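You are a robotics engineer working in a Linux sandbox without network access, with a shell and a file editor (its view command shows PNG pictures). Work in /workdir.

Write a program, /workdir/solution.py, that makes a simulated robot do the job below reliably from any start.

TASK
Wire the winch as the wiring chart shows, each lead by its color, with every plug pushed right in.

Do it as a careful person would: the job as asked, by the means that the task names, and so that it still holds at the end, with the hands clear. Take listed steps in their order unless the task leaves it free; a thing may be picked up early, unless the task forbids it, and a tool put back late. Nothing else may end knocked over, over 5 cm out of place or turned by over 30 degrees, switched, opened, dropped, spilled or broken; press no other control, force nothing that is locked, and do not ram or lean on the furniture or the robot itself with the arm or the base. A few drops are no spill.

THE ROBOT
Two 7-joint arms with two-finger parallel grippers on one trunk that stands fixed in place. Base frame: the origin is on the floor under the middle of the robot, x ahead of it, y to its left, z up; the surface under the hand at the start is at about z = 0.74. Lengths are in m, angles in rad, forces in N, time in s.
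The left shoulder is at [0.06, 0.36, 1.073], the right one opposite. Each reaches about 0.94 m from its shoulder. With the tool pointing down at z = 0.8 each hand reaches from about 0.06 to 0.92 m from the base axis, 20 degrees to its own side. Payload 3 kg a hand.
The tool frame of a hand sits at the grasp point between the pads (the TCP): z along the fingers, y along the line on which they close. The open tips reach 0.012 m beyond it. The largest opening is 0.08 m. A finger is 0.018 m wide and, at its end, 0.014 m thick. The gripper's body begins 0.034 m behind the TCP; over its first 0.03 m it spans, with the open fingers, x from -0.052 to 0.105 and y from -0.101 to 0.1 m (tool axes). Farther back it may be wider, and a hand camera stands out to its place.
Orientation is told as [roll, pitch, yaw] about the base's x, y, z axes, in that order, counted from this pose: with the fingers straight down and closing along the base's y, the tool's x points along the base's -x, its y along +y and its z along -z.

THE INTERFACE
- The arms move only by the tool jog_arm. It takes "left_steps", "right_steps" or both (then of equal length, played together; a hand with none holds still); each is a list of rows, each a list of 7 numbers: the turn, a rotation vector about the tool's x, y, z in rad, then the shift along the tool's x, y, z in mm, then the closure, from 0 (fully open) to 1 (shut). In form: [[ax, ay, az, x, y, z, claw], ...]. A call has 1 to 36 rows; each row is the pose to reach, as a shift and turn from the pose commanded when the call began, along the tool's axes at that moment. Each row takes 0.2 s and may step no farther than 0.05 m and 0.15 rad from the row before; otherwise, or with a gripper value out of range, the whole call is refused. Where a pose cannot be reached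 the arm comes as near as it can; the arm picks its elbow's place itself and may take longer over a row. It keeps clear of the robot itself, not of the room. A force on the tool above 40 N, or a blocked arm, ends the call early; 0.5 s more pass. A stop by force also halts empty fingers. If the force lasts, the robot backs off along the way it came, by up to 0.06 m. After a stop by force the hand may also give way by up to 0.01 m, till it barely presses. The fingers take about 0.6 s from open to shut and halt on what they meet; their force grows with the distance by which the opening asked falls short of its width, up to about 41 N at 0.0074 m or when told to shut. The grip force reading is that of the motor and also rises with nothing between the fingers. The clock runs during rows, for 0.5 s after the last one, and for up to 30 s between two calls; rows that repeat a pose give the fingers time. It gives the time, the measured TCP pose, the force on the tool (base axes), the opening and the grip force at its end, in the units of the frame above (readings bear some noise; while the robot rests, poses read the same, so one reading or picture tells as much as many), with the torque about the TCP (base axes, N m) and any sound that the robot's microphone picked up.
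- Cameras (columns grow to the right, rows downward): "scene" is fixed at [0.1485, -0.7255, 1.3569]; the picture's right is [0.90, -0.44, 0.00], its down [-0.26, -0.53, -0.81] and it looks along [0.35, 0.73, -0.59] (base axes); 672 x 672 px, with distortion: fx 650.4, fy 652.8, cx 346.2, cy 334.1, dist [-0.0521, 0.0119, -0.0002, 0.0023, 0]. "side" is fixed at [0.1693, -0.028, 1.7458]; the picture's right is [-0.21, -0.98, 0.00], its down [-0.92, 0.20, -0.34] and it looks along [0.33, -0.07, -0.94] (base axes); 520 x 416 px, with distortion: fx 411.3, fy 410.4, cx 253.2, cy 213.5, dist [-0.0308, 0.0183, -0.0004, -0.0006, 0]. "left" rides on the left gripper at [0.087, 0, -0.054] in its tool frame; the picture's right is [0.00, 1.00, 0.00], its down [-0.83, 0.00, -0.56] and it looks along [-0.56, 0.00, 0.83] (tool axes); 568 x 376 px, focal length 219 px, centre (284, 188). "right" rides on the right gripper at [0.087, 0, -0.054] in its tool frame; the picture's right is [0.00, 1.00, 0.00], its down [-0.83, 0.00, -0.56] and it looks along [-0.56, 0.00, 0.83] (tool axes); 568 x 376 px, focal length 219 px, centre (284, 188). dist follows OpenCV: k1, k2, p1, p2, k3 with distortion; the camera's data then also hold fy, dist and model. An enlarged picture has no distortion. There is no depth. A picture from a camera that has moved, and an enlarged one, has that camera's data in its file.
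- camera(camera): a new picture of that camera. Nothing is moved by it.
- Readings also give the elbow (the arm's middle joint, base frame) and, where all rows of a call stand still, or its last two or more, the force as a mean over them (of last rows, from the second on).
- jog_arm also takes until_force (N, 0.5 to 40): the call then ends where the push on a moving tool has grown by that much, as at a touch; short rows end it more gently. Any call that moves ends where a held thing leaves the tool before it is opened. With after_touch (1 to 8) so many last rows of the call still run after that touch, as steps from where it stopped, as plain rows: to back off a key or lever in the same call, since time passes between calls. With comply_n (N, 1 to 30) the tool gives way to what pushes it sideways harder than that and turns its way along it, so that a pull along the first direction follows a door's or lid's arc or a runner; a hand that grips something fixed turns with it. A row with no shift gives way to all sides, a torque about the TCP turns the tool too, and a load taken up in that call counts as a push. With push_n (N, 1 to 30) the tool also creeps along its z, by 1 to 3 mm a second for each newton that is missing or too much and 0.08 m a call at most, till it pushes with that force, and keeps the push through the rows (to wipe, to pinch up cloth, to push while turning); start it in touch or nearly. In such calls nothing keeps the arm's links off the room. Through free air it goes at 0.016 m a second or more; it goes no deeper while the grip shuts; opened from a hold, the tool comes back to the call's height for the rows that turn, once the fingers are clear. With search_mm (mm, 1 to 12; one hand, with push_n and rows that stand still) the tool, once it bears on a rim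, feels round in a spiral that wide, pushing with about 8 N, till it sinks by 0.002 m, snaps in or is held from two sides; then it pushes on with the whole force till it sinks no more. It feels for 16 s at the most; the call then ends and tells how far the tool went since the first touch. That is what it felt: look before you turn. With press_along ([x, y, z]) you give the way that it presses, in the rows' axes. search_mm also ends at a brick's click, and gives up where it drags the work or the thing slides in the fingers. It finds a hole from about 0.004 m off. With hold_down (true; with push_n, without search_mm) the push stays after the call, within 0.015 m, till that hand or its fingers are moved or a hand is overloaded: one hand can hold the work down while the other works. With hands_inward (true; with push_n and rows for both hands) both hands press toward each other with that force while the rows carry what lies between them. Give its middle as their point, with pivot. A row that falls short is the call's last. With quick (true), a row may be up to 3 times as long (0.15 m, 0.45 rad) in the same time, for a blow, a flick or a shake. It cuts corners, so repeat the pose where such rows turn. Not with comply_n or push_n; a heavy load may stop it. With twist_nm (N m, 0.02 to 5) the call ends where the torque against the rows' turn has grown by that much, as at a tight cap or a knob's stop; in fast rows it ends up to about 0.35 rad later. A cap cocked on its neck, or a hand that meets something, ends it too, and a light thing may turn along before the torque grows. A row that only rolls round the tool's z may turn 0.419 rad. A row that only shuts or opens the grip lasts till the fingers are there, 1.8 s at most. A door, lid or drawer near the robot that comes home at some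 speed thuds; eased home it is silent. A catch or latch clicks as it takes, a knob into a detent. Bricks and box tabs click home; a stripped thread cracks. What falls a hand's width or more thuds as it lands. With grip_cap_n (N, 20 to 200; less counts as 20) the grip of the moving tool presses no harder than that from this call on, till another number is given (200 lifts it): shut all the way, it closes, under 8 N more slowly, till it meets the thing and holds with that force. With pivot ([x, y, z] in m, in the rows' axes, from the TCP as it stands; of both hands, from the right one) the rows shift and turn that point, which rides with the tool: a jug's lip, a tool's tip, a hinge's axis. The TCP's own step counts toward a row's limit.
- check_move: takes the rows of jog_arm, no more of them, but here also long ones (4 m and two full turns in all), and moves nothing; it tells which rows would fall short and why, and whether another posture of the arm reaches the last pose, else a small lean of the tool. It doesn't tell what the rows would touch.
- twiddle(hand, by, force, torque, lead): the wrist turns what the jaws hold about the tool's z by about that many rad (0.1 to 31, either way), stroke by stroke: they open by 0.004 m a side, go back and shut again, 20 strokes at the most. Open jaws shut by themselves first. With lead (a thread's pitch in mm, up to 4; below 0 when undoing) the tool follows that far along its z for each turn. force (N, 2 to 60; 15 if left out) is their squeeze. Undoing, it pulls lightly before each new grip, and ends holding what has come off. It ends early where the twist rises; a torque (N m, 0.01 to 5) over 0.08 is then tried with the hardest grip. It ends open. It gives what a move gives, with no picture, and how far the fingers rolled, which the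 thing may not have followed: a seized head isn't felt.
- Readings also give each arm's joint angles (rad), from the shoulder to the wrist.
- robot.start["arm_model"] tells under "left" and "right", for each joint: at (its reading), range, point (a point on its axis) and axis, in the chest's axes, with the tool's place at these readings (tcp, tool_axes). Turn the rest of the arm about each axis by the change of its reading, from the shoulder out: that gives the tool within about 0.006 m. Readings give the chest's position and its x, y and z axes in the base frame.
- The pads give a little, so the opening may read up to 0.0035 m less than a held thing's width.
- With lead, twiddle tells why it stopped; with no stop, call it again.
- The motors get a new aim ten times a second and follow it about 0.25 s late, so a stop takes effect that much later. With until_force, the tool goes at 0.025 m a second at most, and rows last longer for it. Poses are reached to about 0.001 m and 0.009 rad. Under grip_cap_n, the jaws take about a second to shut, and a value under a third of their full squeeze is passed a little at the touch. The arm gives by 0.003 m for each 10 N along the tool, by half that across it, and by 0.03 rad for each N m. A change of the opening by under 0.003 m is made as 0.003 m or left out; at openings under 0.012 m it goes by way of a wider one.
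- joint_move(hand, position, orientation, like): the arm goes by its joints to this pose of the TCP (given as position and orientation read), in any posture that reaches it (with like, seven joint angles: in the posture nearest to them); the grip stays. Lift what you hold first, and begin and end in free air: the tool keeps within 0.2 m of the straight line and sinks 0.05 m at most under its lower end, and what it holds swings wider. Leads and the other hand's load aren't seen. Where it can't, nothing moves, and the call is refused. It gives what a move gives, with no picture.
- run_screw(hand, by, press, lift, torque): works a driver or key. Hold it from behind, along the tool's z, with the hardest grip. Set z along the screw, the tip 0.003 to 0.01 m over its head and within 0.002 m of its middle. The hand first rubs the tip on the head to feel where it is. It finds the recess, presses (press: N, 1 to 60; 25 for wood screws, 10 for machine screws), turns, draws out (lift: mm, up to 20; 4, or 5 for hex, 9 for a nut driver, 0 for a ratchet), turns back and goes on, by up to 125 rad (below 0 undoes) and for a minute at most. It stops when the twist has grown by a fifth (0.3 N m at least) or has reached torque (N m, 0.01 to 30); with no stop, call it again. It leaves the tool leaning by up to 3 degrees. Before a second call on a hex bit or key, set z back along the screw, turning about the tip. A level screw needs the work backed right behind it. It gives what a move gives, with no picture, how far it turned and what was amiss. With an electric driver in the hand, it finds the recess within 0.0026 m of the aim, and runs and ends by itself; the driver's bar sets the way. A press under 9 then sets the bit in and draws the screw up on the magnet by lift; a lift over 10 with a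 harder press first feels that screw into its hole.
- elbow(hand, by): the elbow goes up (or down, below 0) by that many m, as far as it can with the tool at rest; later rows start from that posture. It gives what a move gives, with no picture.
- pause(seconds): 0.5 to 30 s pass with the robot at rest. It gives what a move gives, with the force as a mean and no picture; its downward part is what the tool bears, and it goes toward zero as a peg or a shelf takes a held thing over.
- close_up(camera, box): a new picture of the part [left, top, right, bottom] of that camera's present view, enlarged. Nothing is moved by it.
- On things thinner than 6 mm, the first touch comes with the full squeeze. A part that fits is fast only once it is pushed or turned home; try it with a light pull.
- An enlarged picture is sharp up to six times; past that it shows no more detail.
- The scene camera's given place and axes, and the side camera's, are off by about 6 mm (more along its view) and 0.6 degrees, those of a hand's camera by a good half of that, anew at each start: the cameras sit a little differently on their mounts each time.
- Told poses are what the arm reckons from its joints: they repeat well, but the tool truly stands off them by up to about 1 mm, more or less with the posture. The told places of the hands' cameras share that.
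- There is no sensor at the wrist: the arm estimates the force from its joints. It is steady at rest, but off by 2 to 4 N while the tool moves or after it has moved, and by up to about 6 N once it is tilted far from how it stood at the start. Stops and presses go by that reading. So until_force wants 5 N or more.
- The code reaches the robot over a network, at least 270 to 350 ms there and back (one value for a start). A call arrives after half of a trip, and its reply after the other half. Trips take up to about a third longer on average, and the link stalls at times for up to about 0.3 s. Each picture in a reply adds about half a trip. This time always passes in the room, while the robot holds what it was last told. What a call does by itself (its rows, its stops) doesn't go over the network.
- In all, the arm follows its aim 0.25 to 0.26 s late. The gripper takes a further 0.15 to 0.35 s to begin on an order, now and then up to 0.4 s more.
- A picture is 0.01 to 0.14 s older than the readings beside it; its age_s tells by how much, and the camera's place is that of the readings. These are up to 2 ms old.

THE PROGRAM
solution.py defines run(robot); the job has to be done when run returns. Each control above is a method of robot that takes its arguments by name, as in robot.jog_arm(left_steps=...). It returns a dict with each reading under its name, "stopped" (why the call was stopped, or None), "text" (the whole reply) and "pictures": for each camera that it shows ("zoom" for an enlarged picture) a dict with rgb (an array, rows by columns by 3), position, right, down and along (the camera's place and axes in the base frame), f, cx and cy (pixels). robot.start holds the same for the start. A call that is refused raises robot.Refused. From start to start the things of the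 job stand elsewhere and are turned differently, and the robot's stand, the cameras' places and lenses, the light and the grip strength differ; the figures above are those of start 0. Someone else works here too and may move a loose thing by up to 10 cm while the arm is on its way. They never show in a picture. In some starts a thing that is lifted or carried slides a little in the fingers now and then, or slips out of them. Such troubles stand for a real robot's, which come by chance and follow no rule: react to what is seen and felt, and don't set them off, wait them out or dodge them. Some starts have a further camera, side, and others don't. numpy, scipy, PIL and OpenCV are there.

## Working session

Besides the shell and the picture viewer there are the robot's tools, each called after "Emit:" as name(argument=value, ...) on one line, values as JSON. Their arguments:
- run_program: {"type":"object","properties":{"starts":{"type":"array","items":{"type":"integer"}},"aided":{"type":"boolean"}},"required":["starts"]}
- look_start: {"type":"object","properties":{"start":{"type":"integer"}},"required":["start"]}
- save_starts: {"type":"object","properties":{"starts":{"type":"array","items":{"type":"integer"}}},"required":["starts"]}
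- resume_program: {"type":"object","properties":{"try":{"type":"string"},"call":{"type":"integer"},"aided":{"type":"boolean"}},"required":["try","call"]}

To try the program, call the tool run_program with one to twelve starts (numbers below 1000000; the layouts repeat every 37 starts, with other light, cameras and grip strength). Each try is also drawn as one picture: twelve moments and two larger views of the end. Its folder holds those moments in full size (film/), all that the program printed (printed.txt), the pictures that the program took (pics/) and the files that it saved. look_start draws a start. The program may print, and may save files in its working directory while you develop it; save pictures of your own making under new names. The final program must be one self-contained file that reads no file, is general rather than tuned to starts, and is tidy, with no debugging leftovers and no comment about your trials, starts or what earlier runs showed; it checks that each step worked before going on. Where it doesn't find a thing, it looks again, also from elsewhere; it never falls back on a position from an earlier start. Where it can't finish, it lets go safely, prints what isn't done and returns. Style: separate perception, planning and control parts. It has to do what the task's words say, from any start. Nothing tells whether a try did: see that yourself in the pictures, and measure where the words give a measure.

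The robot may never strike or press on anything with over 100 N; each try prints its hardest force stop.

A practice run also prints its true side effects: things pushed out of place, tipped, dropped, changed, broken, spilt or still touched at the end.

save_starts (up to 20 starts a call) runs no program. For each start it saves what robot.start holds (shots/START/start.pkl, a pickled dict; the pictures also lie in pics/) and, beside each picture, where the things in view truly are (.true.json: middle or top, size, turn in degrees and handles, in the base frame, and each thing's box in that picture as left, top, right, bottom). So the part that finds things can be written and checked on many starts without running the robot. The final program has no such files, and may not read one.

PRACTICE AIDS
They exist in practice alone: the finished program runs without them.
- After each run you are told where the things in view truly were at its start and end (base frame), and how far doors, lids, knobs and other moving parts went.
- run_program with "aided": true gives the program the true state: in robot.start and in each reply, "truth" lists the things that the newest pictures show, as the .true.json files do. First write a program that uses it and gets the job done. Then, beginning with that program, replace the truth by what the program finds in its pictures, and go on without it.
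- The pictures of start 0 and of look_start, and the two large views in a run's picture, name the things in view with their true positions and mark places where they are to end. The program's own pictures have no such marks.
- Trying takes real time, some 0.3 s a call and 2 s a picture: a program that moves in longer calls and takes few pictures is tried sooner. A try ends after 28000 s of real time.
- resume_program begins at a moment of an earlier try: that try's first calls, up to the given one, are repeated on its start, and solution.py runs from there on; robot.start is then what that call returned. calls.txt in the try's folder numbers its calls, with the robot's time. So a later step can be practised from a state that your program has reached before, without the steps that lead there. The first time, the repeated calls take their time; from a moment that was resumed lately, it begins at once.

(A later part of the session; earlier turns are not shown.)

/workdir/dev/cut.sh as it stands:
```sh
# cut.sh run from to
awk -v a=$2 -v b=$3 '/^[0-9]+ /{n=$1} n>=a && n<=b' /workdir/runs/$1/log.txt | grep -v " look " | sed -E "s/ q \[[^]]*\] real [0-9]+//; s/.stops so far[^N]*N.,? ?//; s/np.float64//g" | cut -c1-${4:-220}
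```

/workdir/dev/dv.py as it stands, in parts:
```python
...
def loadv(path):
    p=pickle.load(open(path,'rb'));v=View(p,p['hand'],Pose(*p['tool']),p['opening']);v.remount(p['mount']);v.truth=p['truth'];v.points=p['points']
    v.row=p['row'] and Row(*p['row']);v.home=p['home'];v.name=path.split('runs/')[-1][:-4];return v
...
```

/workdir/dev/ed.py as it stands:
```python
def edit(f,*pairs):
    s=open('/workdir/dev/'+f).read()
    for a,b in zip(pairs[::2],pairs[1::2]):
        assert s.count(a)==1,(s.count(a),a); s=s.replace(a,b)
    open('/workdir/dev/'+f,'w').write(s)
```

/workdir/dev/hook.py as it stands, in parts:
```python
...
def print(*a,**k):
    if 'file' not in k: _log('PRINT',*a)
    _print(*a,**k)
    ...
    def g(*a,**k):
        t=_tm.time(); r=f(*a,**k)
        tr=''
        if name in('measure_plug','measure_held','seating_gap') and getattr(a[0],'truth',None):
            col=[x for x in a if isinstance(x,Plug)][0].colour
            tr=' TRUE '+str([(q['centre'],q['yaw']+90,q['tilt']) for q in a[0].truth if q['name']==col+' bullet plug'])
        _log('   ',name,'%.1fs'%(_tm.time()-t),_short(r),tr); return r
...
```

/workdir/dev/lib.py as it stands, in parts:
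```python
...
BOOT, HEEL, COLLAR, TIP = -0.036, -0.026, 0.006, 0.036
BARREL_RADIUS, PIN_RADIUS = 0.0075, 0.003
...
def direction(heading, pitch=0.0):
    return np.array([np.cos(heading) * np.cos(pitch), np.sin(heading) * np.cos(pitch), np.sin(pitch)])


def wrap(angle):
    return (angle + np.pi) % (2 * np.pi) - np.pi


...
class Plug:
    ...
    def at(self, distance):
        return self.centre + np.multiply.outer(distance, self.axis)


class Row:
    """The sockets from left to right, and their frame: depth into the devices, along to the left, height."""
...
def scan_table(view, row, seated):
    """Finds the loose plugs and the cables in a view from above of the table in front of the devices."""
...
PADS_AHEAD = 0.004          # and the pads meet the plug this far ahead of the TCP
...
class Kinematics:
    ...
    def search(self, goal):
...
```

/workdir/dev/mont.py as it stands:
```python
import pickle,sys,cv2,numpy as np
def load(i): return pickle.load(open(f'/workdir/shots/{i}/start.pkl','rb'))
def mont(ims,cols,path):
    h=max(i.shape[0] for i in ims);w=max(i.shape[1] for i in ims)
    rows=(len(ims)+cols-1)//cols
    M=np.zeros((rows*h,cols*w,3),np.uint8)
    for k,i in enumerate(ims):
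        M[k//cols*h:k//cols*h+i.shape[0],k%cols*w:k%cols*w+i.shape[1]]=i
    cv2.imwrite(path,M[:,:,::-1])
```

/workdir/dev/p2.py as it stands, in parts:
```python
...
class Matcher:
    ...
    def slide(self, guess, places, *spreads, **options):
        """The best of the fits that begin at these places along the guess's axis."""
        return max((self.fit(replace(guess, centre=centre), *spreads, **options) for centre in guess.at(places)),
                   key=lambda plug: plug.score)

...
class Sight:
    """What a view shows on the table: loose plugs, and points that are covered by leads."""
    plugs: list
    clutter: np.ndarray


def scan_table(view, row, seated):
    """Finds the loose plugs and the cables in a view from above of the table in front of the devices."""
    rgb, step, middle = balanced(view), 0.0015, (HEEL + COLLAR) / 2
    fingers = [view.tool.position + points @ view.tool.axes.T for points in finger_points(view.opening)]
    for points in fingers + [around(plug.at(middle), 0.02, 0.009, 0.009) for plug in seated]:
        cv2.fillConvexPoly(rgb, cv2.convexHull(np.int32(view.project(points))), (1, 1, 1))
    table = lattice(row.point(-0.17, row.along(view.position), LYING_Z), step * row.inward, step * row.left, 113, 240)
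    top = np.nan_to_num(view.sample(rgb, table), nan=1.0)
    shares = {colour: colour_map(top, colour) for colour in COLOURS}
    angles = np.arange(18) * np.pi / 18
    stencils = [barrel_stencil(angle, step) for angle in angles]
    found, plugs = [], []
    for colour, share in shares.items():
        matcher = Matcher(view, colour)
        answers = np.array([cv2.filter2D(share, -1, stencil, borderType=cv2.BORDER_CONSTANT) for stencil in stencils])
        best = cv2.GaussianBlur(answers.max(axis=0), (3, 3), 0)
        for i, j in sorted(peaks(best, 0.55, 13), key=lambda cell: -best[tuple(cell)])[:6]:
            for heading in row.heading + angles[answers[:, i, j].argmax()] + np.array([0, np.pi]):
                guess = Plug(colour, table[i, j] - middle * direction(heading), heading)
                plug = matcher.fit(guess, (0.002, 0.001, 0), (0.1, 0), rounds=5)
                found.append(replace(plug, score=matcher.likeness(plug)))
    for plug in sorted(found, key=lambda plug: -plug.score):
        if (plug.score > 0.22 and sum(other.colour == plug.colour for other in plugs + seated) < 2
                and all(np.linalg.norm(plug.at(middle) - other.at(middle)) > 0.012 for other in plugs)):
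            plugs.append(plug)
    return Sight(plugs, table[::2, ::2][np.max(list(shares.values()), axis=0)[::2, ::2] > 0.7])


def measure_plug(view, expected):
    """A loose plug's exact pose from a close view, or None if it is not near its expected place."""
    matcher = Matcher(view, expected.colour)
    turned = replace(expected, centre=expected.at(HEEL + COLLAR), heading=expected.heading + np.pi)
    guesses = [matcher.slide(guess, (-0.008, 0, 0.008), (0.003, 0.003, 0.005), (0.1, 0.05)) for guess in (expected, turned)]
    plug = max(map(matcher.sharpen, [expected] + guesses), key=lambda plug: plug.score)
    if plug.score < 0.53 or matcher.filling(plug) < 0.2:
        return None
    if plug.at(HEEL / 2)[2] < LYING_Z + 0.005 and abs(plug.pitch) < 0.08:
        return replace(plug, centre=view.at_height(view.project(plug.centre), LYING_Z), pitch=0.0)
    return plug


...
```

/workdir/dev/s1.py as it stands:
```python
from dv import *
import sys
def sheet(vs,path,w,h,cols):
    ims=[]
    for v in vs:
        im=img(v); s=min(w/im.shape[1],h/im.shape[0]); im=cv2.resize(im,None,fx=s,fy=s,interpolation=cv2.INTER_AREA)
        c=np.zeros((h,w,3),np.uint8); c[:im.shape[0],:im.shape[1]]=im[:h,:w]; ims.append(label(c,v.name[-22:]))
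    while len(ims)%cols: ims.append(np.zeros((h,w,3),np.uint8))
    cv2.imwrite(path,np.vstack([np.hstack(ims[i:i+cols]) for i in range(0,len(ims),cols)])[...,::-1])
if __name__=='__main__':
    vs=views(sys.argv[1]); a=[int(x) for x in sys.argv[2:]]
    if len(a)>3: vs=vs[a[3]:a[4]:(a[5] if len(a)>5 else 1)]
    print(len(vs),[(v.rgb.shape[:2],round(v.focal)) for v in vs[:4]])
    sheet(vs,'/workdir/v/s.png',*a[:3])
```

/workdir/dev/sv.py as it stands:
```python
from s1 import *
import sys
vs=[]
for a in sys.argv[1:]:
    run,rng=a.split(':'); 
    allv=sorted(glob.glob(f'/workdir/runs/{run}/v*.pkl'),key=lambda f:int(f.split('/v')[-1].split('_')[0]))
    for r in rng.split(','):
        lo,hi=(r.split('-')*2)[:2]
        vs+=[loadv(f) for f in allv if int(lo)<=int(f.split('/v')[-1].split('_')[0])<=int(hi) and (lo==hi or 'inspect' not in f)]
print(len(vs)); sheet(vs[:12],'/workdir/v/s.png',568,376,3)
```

View /workdir/v/s.png

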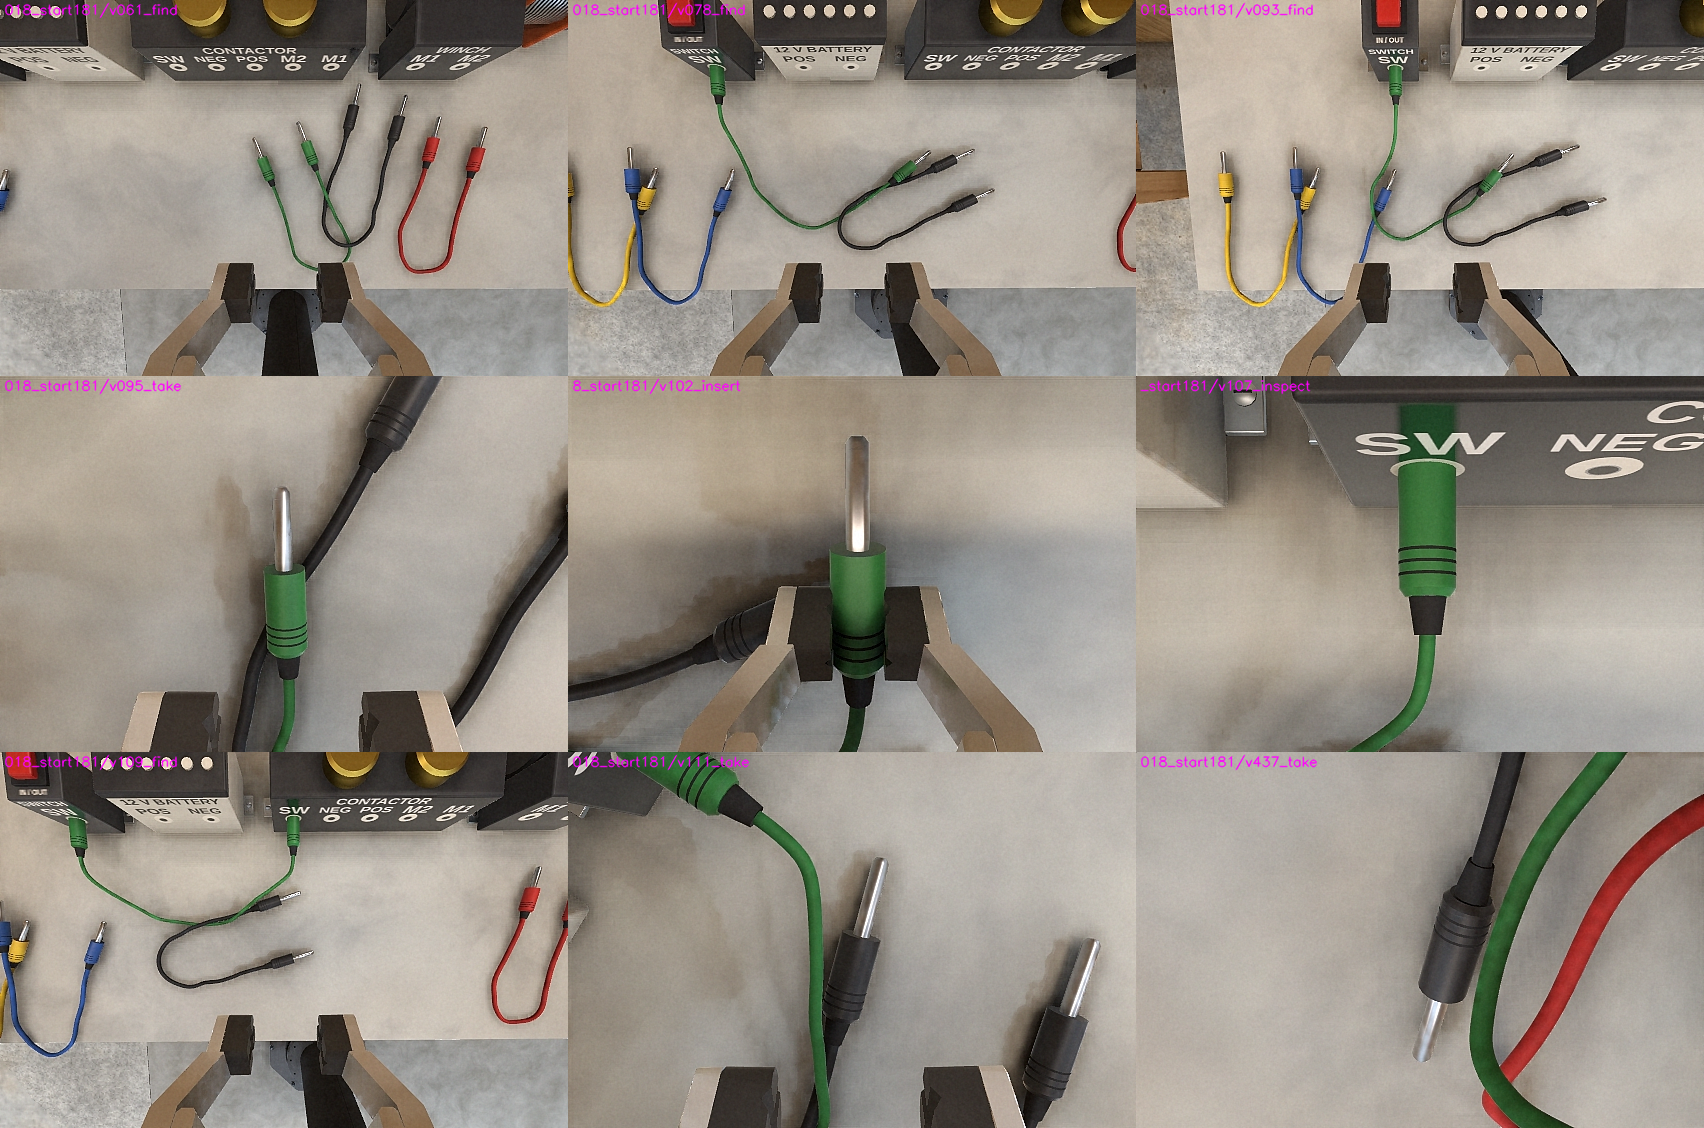

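```bash
cd /workdir/dev; ls ../runs/018_start105/ | grep -E "v(2[7-9]|3[0-4])" | tr '\n' ' '; python sv.py 018_start105:122,132,287,290,300,310,335,337,346,393,395,409; sh cut.sh 018_start105 286 312 250
```

```text
v271_insert.pkl v276_inspect.pkl v278_inspect.pkl v280_inspect.pkl v282_inspect.pkl v284_inspect.pkl v286_inspect.pkl v288_inspect.pkl v290_inspect.pkl v301_inspect.pkl v327_find.pkl v329_find.pkl v331_find.pkl v333_find.pkl v337_take.pkl v344_find.pkl v346_find.pkl v348_find.pkl 4
    seating_gap 0.1s 0.0016802033223742867 
287 jm r t 608.6 [0.5946, 0.2445, 0.8513] [0.002, 0.497, -3.138] w 0.0281 F [-2.1, -3.6, -0.3] 
    seating_gap 0.1s 0.0013143594893394994 
289 jm r t 611.7 [0.5954, 0.0454, 0.8512] [0.0, 0.503, -3.136] w 0.0281 F [-0.8, -0.5, 1.7] 
    seating_gap 0.1s 0.002561321282828679 
291 jm r t 613.3 [0.5955, 0.0454, 0.8512] [0.0, 0.503, -3.136] w 0.0281 F [-0.8, -0.5, 1.7] 
292 jog4 r t 615.0 [0.65, 0.045, 0.8234] [0.002, 0.503, -3.136] w 0.0281 F [-2.5, -1.4, 0.8] 
293 jog8 r t 617.4 [0.665, 0.0449, 0.7886] [0.002, 0.503, -3.136] w 0.0281 F [-4.1, -0.4, 2.9] 
294 jog1 r t 618.8 [0.665, 0.0448, 0.7888] [0.002, 0.503, 3.136] w 0.0138 F [-4.4, -1.3, 2.9] 
295 jog5 r t 630.1 [0.6656, 0.045, 0.7887] [0.004, 0.473, -3.142] w 0.0138 F [-2.6, -2.6, 0.5] ['the right tool went since the first touch: [0.0006, -0.0001, -0.0003]', 'stopped in row 5 (right hand): it sank and bears again, or is held from two side
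296 jog13 r t 633.5 [0.6768, 0.0449, 0.7873] [0.002, 0.464, 3.14] w 0.0138 F [-5.8, -3.5, 1.2] ['stopped in row 13 (right hand): the force on the tool changed by as much as was asked; the']
297 jog19 r t 635.0 [0.673, 0.0451, 0.7875] [0.001, 0.471, 3.136] w 0.0138 F [-10.0, -4.5, 1.4] ['stopped in row 3 (right hand): the force on the tool changed by as much as was asked; the ']
298 jog5 r t 644.5 [0.6767, 0.045, 0.7881] [0.005, 0.441, -3.142] w 0.0138 F [-3.8, -0.9, 1.7] ['the right tool went since the first touch: [0.0037, -0.0001, 0.0007]', 'stopped in row 5 (right hand): it sank and bears again, or is held from two sides
299 jog2 r t 646.0 [0.6767, 0.045, 0.7882] [0.005, 0.441, -3.142] w 0.0278 F [-2.3, -0.3, 1.6] 
300 jog3 r t 647.5 [0.5956, 0.0448, 0.8509] [0.004, 0.501, 3.14] w 0.0278 F [-1.4, -1.6, 1.0] 
    seating_gap 0.1s 0.0027559410719129717 
302 jm r t 649.4 [0.5951, 0.045, 0.8514] [0.004, 0.499, 3.14] w 0.0278 F [-0.6, -1.8, 0.1] 
303 jog4 r t 651.0 [0.65, 0.045, 0.8239] [0.004, 0.499, 3.142] w 0.0278 F [-1.0, -1.3, 0.5] 
304 jog8 r t 653.5 [0.6654, 0.0457, 0.7886] [0.004, 0.499, 3.142] w 0.0278 F [-1.6, 0.4, 2.5] 
305 jog1 r t 654.9 [0.6652, 0.0455, 0.7883] [0.004, 0.499, 3.14] w 0.0138 F [-2.5, -0.6, 2.4] 
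306 jog5 r t 663.7 [0.6673, 0.0449, 0.7891] [0.021, 0.477, -3.128] w 0.0132 F [1.3, -1.9, 0.4] ['the right tool went since the first touch: [0.0021, -0.0007, 0.0007]', 'stopped in row 5 (right hand): it sank and bears again, or is held from two sides
307 jog13 r t 666.4 [0.6707, 0.0452, 0.7887] [0.017, 0.467, -3.133] w 0.0132 F [4.4, -0.8, 1.6] ['stopped in row 9 (right hand): the force on the tool changed by as much as was asked; the ']
308 jog17 r t 670.6 [0.603, 0.0441, 0.7883] [0.005, 0.51, -3.134] w 0.0132 F [2.8, -2.0, -0.2] ['heard: pop']
PRINT Trying again: the black plug could not be pushed home.
309 jog9 r t 672.6 [0.5908, 0.0425, 0.7822] [0.009, 0.522, -3.131] w 0.0132 F [2.9, -2.1, 0.2] ['stopped in row 5 (right hand): the force on the tool changed by as much as was asked; the ']
310 jog2 r t 675.1 [0.5918, 0.0426, 0.7823] [0.009, 0.522, -3.131] w 0.0278 F [-1.2, -1.8, -0.1] 
311 jog2 r t 676.3 [0.5893, 0.0433, 0.8468] [0.007, 0.513, -3.129] w 0.0281 F [-3.9, 0.7, 1.1] 
PRINT Laying the black lead out anew.
312 jm r t 678.9 [0.5957, 0.1874, 0.8515] [0.0, 0.503, -3.14] w 0.0281 F [-2.1, -1.0, 0.4] 
```

View /workdir/v/s.png

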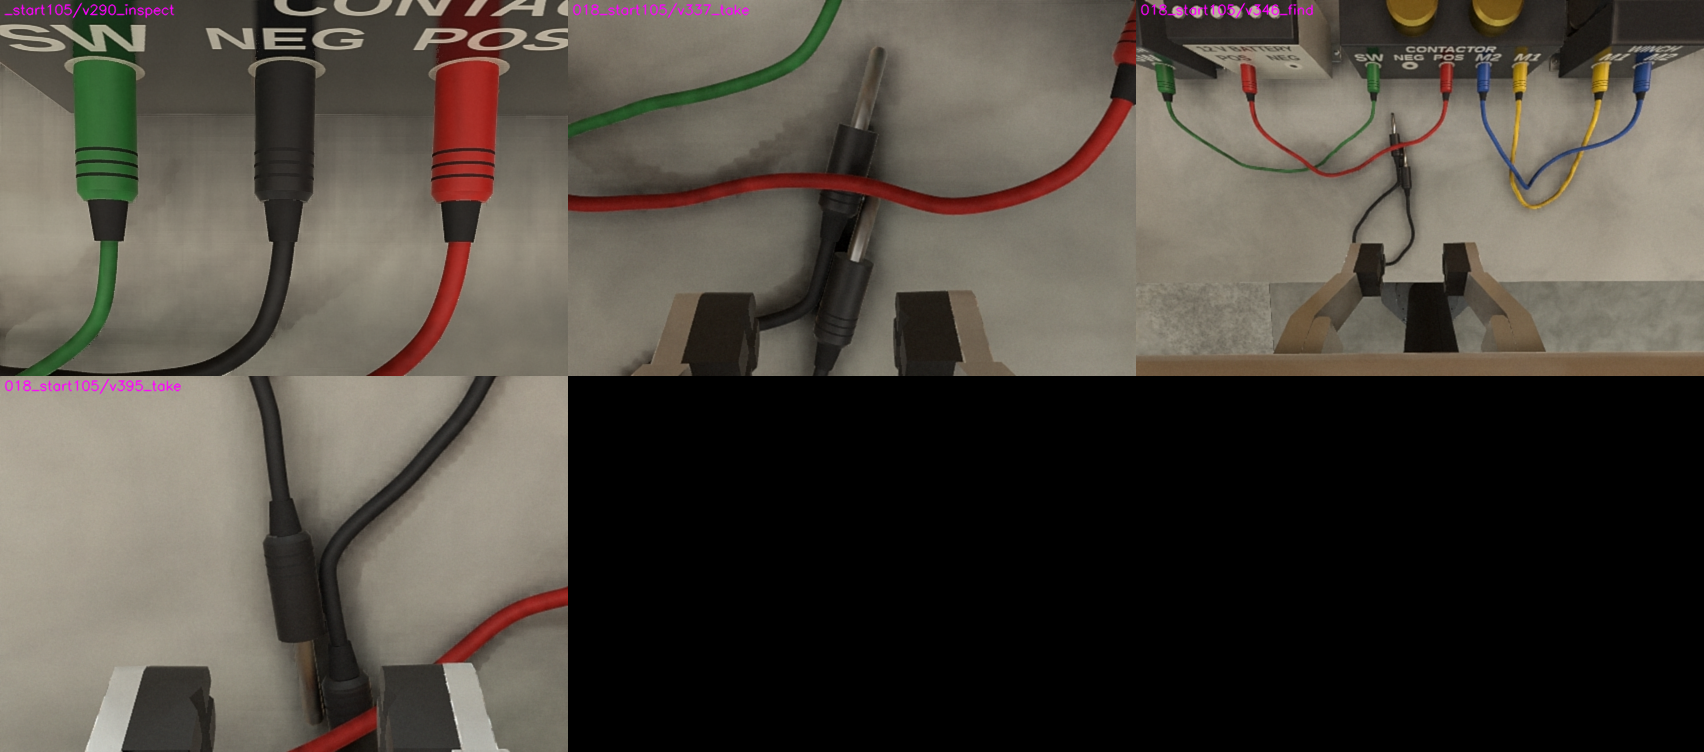

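```bash
cd /workdir/runs; python - <<'E'
import glob,re,numpy as np
from collections import defaultdict
allg=[]
for f in sorted(glob.glob('01[5-8]_*/log.txt')):
    L=open(f).read().split('\n'); hand=None; g=defaultdict(list)
    for l in L:
        m=re.match(r'\d+ (jm|jog\d+) ([lr]) ',l)
        if m: hand=m.group(2)
        m=re.search(r'seating_gap \S+ (\S+)',l)
        if m: g[hand].append(None if m.group(1)=='None' else float(m.group(1))*1000)
    s=''
    for h in 'lr':
        v=[x for x in g[h] if x is not None]; allg+=v
        if v: s+=f' {h}: {min(v):5.1f}..{max(v):5.1f} n={len(v)} none={len(g[h])-len(v)}'
    if max(abs(x) for h in g for x in g[h] if x is not None)>1.7 or any(x is None for h in g for x in g[h]): print(f[:-8],s)
a=np.array(allg); print(len(a),np.percentile(a,[0,1,5,50,95,99,100]).round(2))
E
grep -h "heard" 01[5-8]_*/log.txt | grep -o "heard: [a-z, ]*" | sort | uniq -c; grep -c "" /dev/null; grep -h "jog5 .*first touch" 01[5-8]_*/log.txt | grep -v snap | wc -l;  grep -h "jog5 .*first touch" 01[5-8]_*/log.txt | grep snap | grep -o "touch: \[[-0-9.]*" | cut -d[ -f2 | sort -n | awk '{a[NR]=$1} END{print NR,a[1],a[int(NR*0.02)],a[int(NR/2)],a[int(NR*0.98)],a[NR]}'; grep -H "jog5 .*first touch" 01[5-8]_*/log.txt | grep -v snap | cut -c1-40
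```

```text
015_start109  l:  -3.3.. -1.7 n=6 none=0 r:  -2.1.. -0.7 n=16 none=0
     16 heard: pop
    425 heard: snap
      3 heard: thud
0
6
425 0.0182 0.0184 0.0195 0.0303 0.0486
017_start183/log.txt:649 jog5 l t 1270.5
018_start105/log.txt:295 jog5 r t 630.1 
018_start105/log.txt:298 jog5 r t 644.5 
018_start105/log.txt:306 jog5 r t 663.7 
018_start181/log.txt:461 jog5 l t 922.3 
018_start181/log.txt:494 jog5 l t 996.9 Traceback (most recent call last):
  File "<stdin>", line 15, in <module>
ValueError: max() iterable argument is empty
```

```bash
cd /workdir/runs; python - <<'E'
import glob,re,numpy as np
from collections import defaultdict
allg=[]
for f in sorted(glob.glob('01[5-8]_*/log.txt')):
    L=open(f).read().split('\n'); hand=None; g=defaultdict(list)
    for l in L:
        m=re.match(r'\d+ (jm|jog\d+) ([lr]) ',l)
        if m: hand=m.group(2)
        m=re.search(r'seating_gap \S+ (\S+)',l)
        if m: g[hand].append(None if m.group(1)=='None' else float(m.group(1))*1000)
    s=''
    for h in 'lr':
        v=[x for x in g[h] if x is not None]; allg+=v
        if v: s+=f' {h}: {min(v):5.1f}..{max(v):5.1f} n={len(v)} none={len(g[h])-len(v)}'
    if max([abs(x) for h in g for x in g[h] if x is not None]+[0])>1.9 or any(x is None for h in g for x in g[h]): print(f[:-8],s)
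a=np.array(allg); print(len(a),np.percentile(a,[0,1,5,50,95,99,100]).round(2))
E
cd ../dev; sh cut.sh 018_start181 454 466 250; python sv.py 018_start181:456,457,458,459,484,486,488,490
```

```text
015_start109  l:  -3.3.. -1.7 n=6 none=0 r:  -2.1.. -0.7 n=16 none=0
015_start96  l:  -2.0..  0.2 n=10 none=0 r:  -0.0..  0.5 n=11 none=0
016_start76  l:  -1.5..  0.8 n=11 none=0 r:   0.8..  2.5 n=9 none=0
016_start79  l:  -0.9..  0.3 n=11 none=0 r:  -2.1.. -1.2 n=9 none=0
016_start86  l:  -2.9.. -1.9 n=8 none=0 r:  -1.2..  0.1 n=12 none=0
016_start87  l:  -1.4..  1.9 n=10 none=0 r:   0.3..  2.1 n=10 none=0
017_start144  l:  -0.6..  0.4 n=11 none=0 r:   0.5..  2.0 n=9 none=0
017_start145  l:  -2.0..  0.1 n=7 none=0 r:   0.2..  1.4 n=13 none=0
017_start183  l:  -0.9..  9.6 n=12 none=0 r:  -3.3..  1.0 n=18 none=0
017_start77  l:  -2.0.. -1.3 n=12 none=0 r:  -0.9.. -0.3 n=8 none=0
017_start91  l:   0.5..  0.7 n=5 none=0 r:   1.6..  2.2 n=15 none=0
017_start92  l:  -1.9..  0.2 n=8 none=0 r:  -3.1..  0.4 n=12 none=0
017_start93  l:  -3.0.. -0.6 n=11 none=0 r:  -0.3..  1.2 n=9 none=0
017_start97  l:  -2.1.. -1.1 n=11 none=0 r:   0.3..  1.0 n=9 none=0
018_start105  l:  -0.9..  0.0 n=18 none=0 r:   1.3..  2.8 n=15 none=0
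018_start106  l:  -2.2.. -0.5 n=7 none=0 r:  -2.6..  0.2 n=13 none=0
018_start170  l:  -2.3.. -1.0 n=11 none=0 r:  -1.1.. -0.2 n=9 none=0
018_start181  l:  -0.6..  7.9 n=29 none=0 r:   0.5..  1.0 n=9 none=0
018_start99  l:  -1.9.. -0.5 n=8 none=0 r:  -1.5..  0.4 n=12 none=0
875 [-3.3  -2.51 -1.88 -0.08  1.48  2.23  9.62]
454 jog1 l t 903.4 [0.5702, 0.3378, 0.9702] [0.001, 0.497, -3.14] w 0.0279 F [-0.3, -1.0, 1.0] []
455 jm l t 905.2 [0.6454, 0.3963, 0.8511] [-0.002, 0.499, 3.14] w 0.0279 F [1.2, -0.9, 1.3] []
    seating_gap 0.1s 0.006076557870895635 
457 jm l t 907.1 [0.6453, 0.3966, 0.8511] [-0.002, 0.499, 3.142] w 0.0279 F [1.3, -0.6, 1.2] []
458 jog4 l t 908.8 [0.6968, 0.397, 0.8234] [-0.002, 0.499, 3.142] w 0.0279 F [0.7, 0.8, 0.9] []
459 jog8 l t 911.4 [0.7129, 0.3963, 0.7882] [-0.002, 0.499, 3.142] w 0.0279 F [1.1, -0.4, 0.5] []
460 jog1 l t 912.9 [0.7126, 0.396, 0.7882] [-0.002, 0.499, 3.14] w 0.0133 F [1.7, -2.2, 1.0] []
461 jog5 l t 922.3 [0.7195, 0.3958, 0.7888] [-0.007, 0.478, 3.131] w 0.0131 F [3.4, -1.5, 1.6] ['the left tool went since the first touch: [0.0068, -0.0004, 0.0003]', 'stopped in row 5 (left hand): it sank and bears again, or is held from two sides; 
462 jog13 l t 924.8 [0.7232, 0.3956, 0.7879] [-0.005, 0.468, 3.135] w 0.0131 F [0.1, -0.5, 1.6] ['stopped in row 8 (left hand): the force on the tool passed its limit at 40 N (the readings']
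463 jog18 l t 929.3 [0.6536, 0.3972, 0.788] [0.005, 0.498, -3.138] w 0.0131 F [1.1, -0.1, 0.0] ['heard: pop', ]
PRINT Trying again: the green plug could not be pushed home.
464 jog9 l t 932.1 [0.6309, 0.3972, 0.7567] [0.005, 0.498, -3.138] w 0.0131 F [0.1, -0.5, 0.0] []
465 jog2 l t 933.6 [0.6309, 0.3973, 0.7568] [0.005, 0.498, -3.138] w 0.0281 F [0.1, -0.5, 0.1] []
466 jog3 l t 935.1 [0.6313, 0.3979, 0.8476] [0.005, 0.496, -3.136] w 0.0281 F [-0.6, 0.3, 0.1] []
1
```

View /workdir/v/s.png

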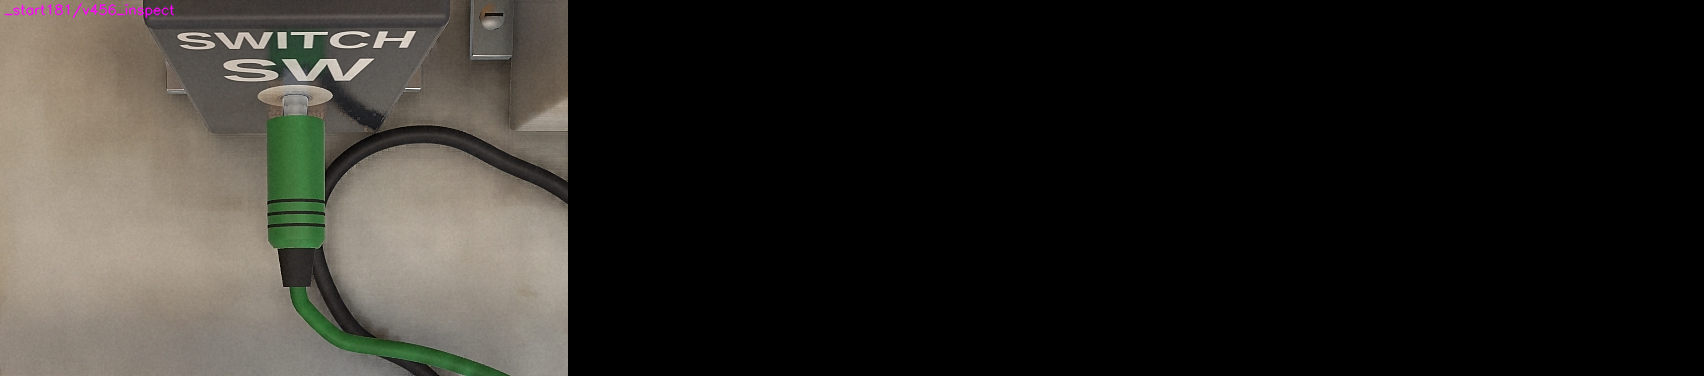

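```bash
cd /workdir/dev; cp p2.py p2_v18.txt; cp p3.py p3_v18.txt; cp p4.py p4_v18.txt; cat s1.py | head -50; python --version; python - <<'E'
from ed import edit
edit('p2.py', '''    """What a view shows on the table: loose plugs, and points that are covered by leads."""
    plugs: list
    clutter: np.ndarray
''', '''    """What a view shows on the table: loose plugs, and for each colour the points that it covers."""
    plugs: list
    cover: dict
''', '''    return Sight(plugs, table[::2, ::2][np.max(list(shares.values()), axis=0)[::2, ::2] > 0.7])
''', '''    return Sight(plugs, {colour: table[::2, ::2][share[::2, ::2] > 0.7] for colour, share in shares.items()})
''', '''    guesses = [matcher.slide(guess, (-0.008, 0, 0.008), (0.003, 0.003, 0.005), (0.1, 0.05)) for guess in (expected, turned)]
''', '''    guesses = [matcher.slide(guess, (-0.008, 0, 0.008), (0.003, 0.003, 0.005), (0.1, 0.05))
               for guess in (expected, turned)]
''')
E
sh mk.sh hook.py
```

```text
from dv import *
import sys
def sheet(vs,path,w,h,cols):
    ims=[]
    for v in vs:
        im=img(v); s=min(w/im.shape[1],h/im.shape[0]); im=cv2.resize(im,None,fx=s,fy=s,interpolation=cv2.INTER_AREA)
        c=np.zeros((h,w,3),np.uint8); c[:im.shape[0],:im.shape[1]]=im[:h,:w]; ims.append(label(c,v.name[-22:]))
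    while len(ims)%cols: ims.append(np.zeros((h,w,3),np.uint8))
    cv2.imwrite(path,np.vstack([np.hstack(ims[i:i+cols]) for i in range(0,len(ims),cols)])[...,::-1])
if __name__=='__main__':
    vs=views(sys.argv[1]); a=[int(x) for x in sys.argv[2:]]
    if len(a)>3: vs=vs[a[3]:a[4]:(a[5] if len(a)>5 else 1)]
    print(len(vs),[(v.rgb.shape[:2],round(v.focal)) for v in vs[:4]])
    sheet(vs,'/workdir/v/s.png',*a[:3])
Python 3.13.15
```

```bash
cd /workdir/dev; cat dv.py | head -40; nproc; cat > e12.py <<'E'
from dv import *
import sys,re,pickle
from multiprocessing import Pool
WIR=['green','red','black','green','black','red','blue','yellow','yellow','blue']
def one(run):
    out=[]
    L=open(run+'/log.txt').read()
    # last find before each take, with first planned transfer
    for m in re.finditer(r'\d+ look (v\d+_find)[^\n]*\n    scan_table[^\n]*\n    plan_transfer \S+ <T \w+ sock=\w+ open=([\d.]+) lean=([\d.]+) back=([\d.]+) ahead=\w+ (\w+) h=(-?\d+) skew=(-?\d+)',L):
        f=f'{run}/{m.group(1)}.pkl'; d=pickle.load(open(f,'rb')); v=loadv(f); row=Row(*d['row'])
        seated=[Plug(WIR[i],row.sockets[i]-COLLAR*row.inward,row.heading) for i in d['home']]
        s=scan_table(v,row,seated); col=m.group(5)
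        ps=[p for p in s.plugs if p.colour==col]
        if not ps: continue
        p=min(ps,key=lambda p:abs(wrap(p.heading-np.radians(int(m.group(6))))))
        skew=np.radians(int(m.group(7))); back=float(m.group(4))-0.013*abs(skew); op=float(m.group(2))
        spot=p.at(PADS_AHEAD-back); hd=p.heading+skew
        res={}
        for c in {q.colour for q in seated}-{col}:
            pts=s.cover[c]; o=pts-spot
            foreign=np.abs((pts-p.centre)@direction(p.heading+np.pi/2))>BARREL_RADIUS+0.004
            r=[int(np.sum(foreign&(np.abs(o@direction(hd))<a)&(np.abs(o@direction(hd+np.pi/2))<op/2+0.014))) for a in (0.012,0.02,0.03)]
            if r[-1]: res[c]=r
        out.append((f[14:],col,res))
    return out
if __name__=='__main__':
    runs=sorted(glob.glob('/workdir/runs/01[678]_*'))
    n=0
    for o in Pool(4).imap(one,runs):
        for f,c,r in o:
            n+=1
            if r: print(f,c,r)
    print(n)
E
time python e12.py
```

```text
from lib import *
import pickle,glob,time,os
from mont import mont
np.set_printoptions(precision=4,suppress=True,linewidth=220)
def loadv(path):
    p=pickle.load(open(path,'rb'));v=View(p,p['hand'],Pose(*p['tool']),p['opening']);v.remount(p['mount']);v.truth=p['truth'];v.points=p['points']
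    v.row=p['row'] and Row(*p['row']);v.home=p['home'];v.name=path.split('runs/')[-1][:-4];return v
def views(pat): return [loadv(f) for f in sorted(glob.glob('/workdir/runs/'+pat+'.pkl'))]
def img(v): return np.ascontiguousarray(v.rgb.astype(np.uint8))
def label(im,t): cv2.putText(im,t,(4,14),cv2.FONT_HERSHEY_SIMPLEX,0.45,(255,0,255),1,cv2.LINE_AA); return im

import json
LAY=json.load(open('/workdir/dev/lay.json'))
SOCK=np.array([0.295,0.193,0.137,0.04,-0.005,-0.05,-0.095,-0.14,-0.239,-0.291])
def true_row(i):
    xf,yc=LAY[i%37] if isinstance(LAY,list) else LAY[str(i%37)]
    return Row(np.c_[np.full(10,xf),SOCK+yc,np.full(10,0.782)],0.0)
def shot_views():
    for i in range(37):
        st=pickle.load(open(f'/workdir/shots/{i}/start.pkl','rb'))
        for h in ('left','right'):
            v=View(st['pictures'][h],h,Pose(np.array(st[h+'_position']),Rotation.from_euler('xyz',st[h+'_orientation']).as_matrix()@FINGERS_DOWN),0.08)
            T=json.load(open(f'/workdir/shots/{i}/pics/000_{h}.true.json')); v.truth=T if isinstance(T,list) else T['things']
            v.row=true_row(i); v.name=f'shot{i}{h[0]}'; v.home=[]; yield v

def seated_of(v): return [Plug('grkgkrbyyb'[i].translate(str.maketrans({'g':'green','r':'red','k':'black','b':'blue','y':'yellow'})),v.row.sockets[i]-COLLAR*v.row.inward,v.row.heading) for i in v.home]
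2
017_start132/v185_find.pkl blue {'black': [1, 5, 5]}
017_start132/v286_find.pkl blue {'black': [1, 1, 1], 'yellow': [23, 34, 39]}
017_start132/v292_find.pkl blue {'black': [0, 0, 1], 'yellow': [12, 20, 29]}
017_start132/v319_find.pkl blue {'black': [0, 3, 8]}
017_start170/v106_find.pkl black {'green': [4, 6, 6]}
017_start170/v419_find.pkl blue {'black': [1, 7, 17]}
017_start170/v578_find.pkl black {'blue': [9, 15, 24], 'yellow': [2, 10, 23]}
017_start170/v597_find.pkl black {'red': [6, 12, 16]}
017_start183/v164_find.pkl red {'black': [0, 1, 3]}
017_start183/v435_find.pkl red {'black': [2, 8, 12], 'blue': [1, 8, 32], 'yellow': [2, 3, 3]}
017_start183/v478_find.pkl red {'black': [1, 2, 8], 'blue': [0, 16, 23], 'yellow': [0, 0, 20]}
017_start183/v554_find.pkl red {'black': [2, 7, 12], 'blue': [0, 4, 25], 'yellow': [1, 5, 8]}
017_start183/v602_find.pkl red {'black': [3, 4, 12], 'blue': [0, 17, 28], 'yellow': [0, 0, 15]}
017_start183/v617_find.pkl red {'black': [0, 1, 7]}
017_start77/v196_find.pkl yellow {'black': [0, 1, 1]}
018_start105/v333_find.pkl black {'red': [1, 18, 33]}
018_start105/v389_find.pkl black {'red': [0, 0, 1]}
018_start105/v514_find.pkl black {'red': [0, 0, 14]}
018_start132/v206_find.pkl yellow {'black': [0, 0, 1]}
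018_start132/v225_find.pkl yellow {'black': [0, 5, 12]}
018_start170/v105_find.pkl black {'green': [3, 4, 5]}
018_start170/v203_find.pkl blue {'black': [0, 7, 12]}
018_start181/v109_find.pkl black {'green': [9, 13, 17]}
018_start181/v416_find.pkl black {'red': [15, 26, 35], 'green': [0, 0, 9]}
018_start181/v434_find.pkl black {'red': [3, 4, 9], 'yellow': [0, 1, 1], 'green': [2, 11, 11]}
018_start181/v473_find.pkl green {'yellow': [0, 0, 1]}
018_start181/v501_find.pkl green {'red': [3, 10, 21]}
018_start181/v530_find.pkl black {'red': [2, 5, 13]}
556
real	4m56.466s
user	9m36.070s
sys	0m5.939s
```

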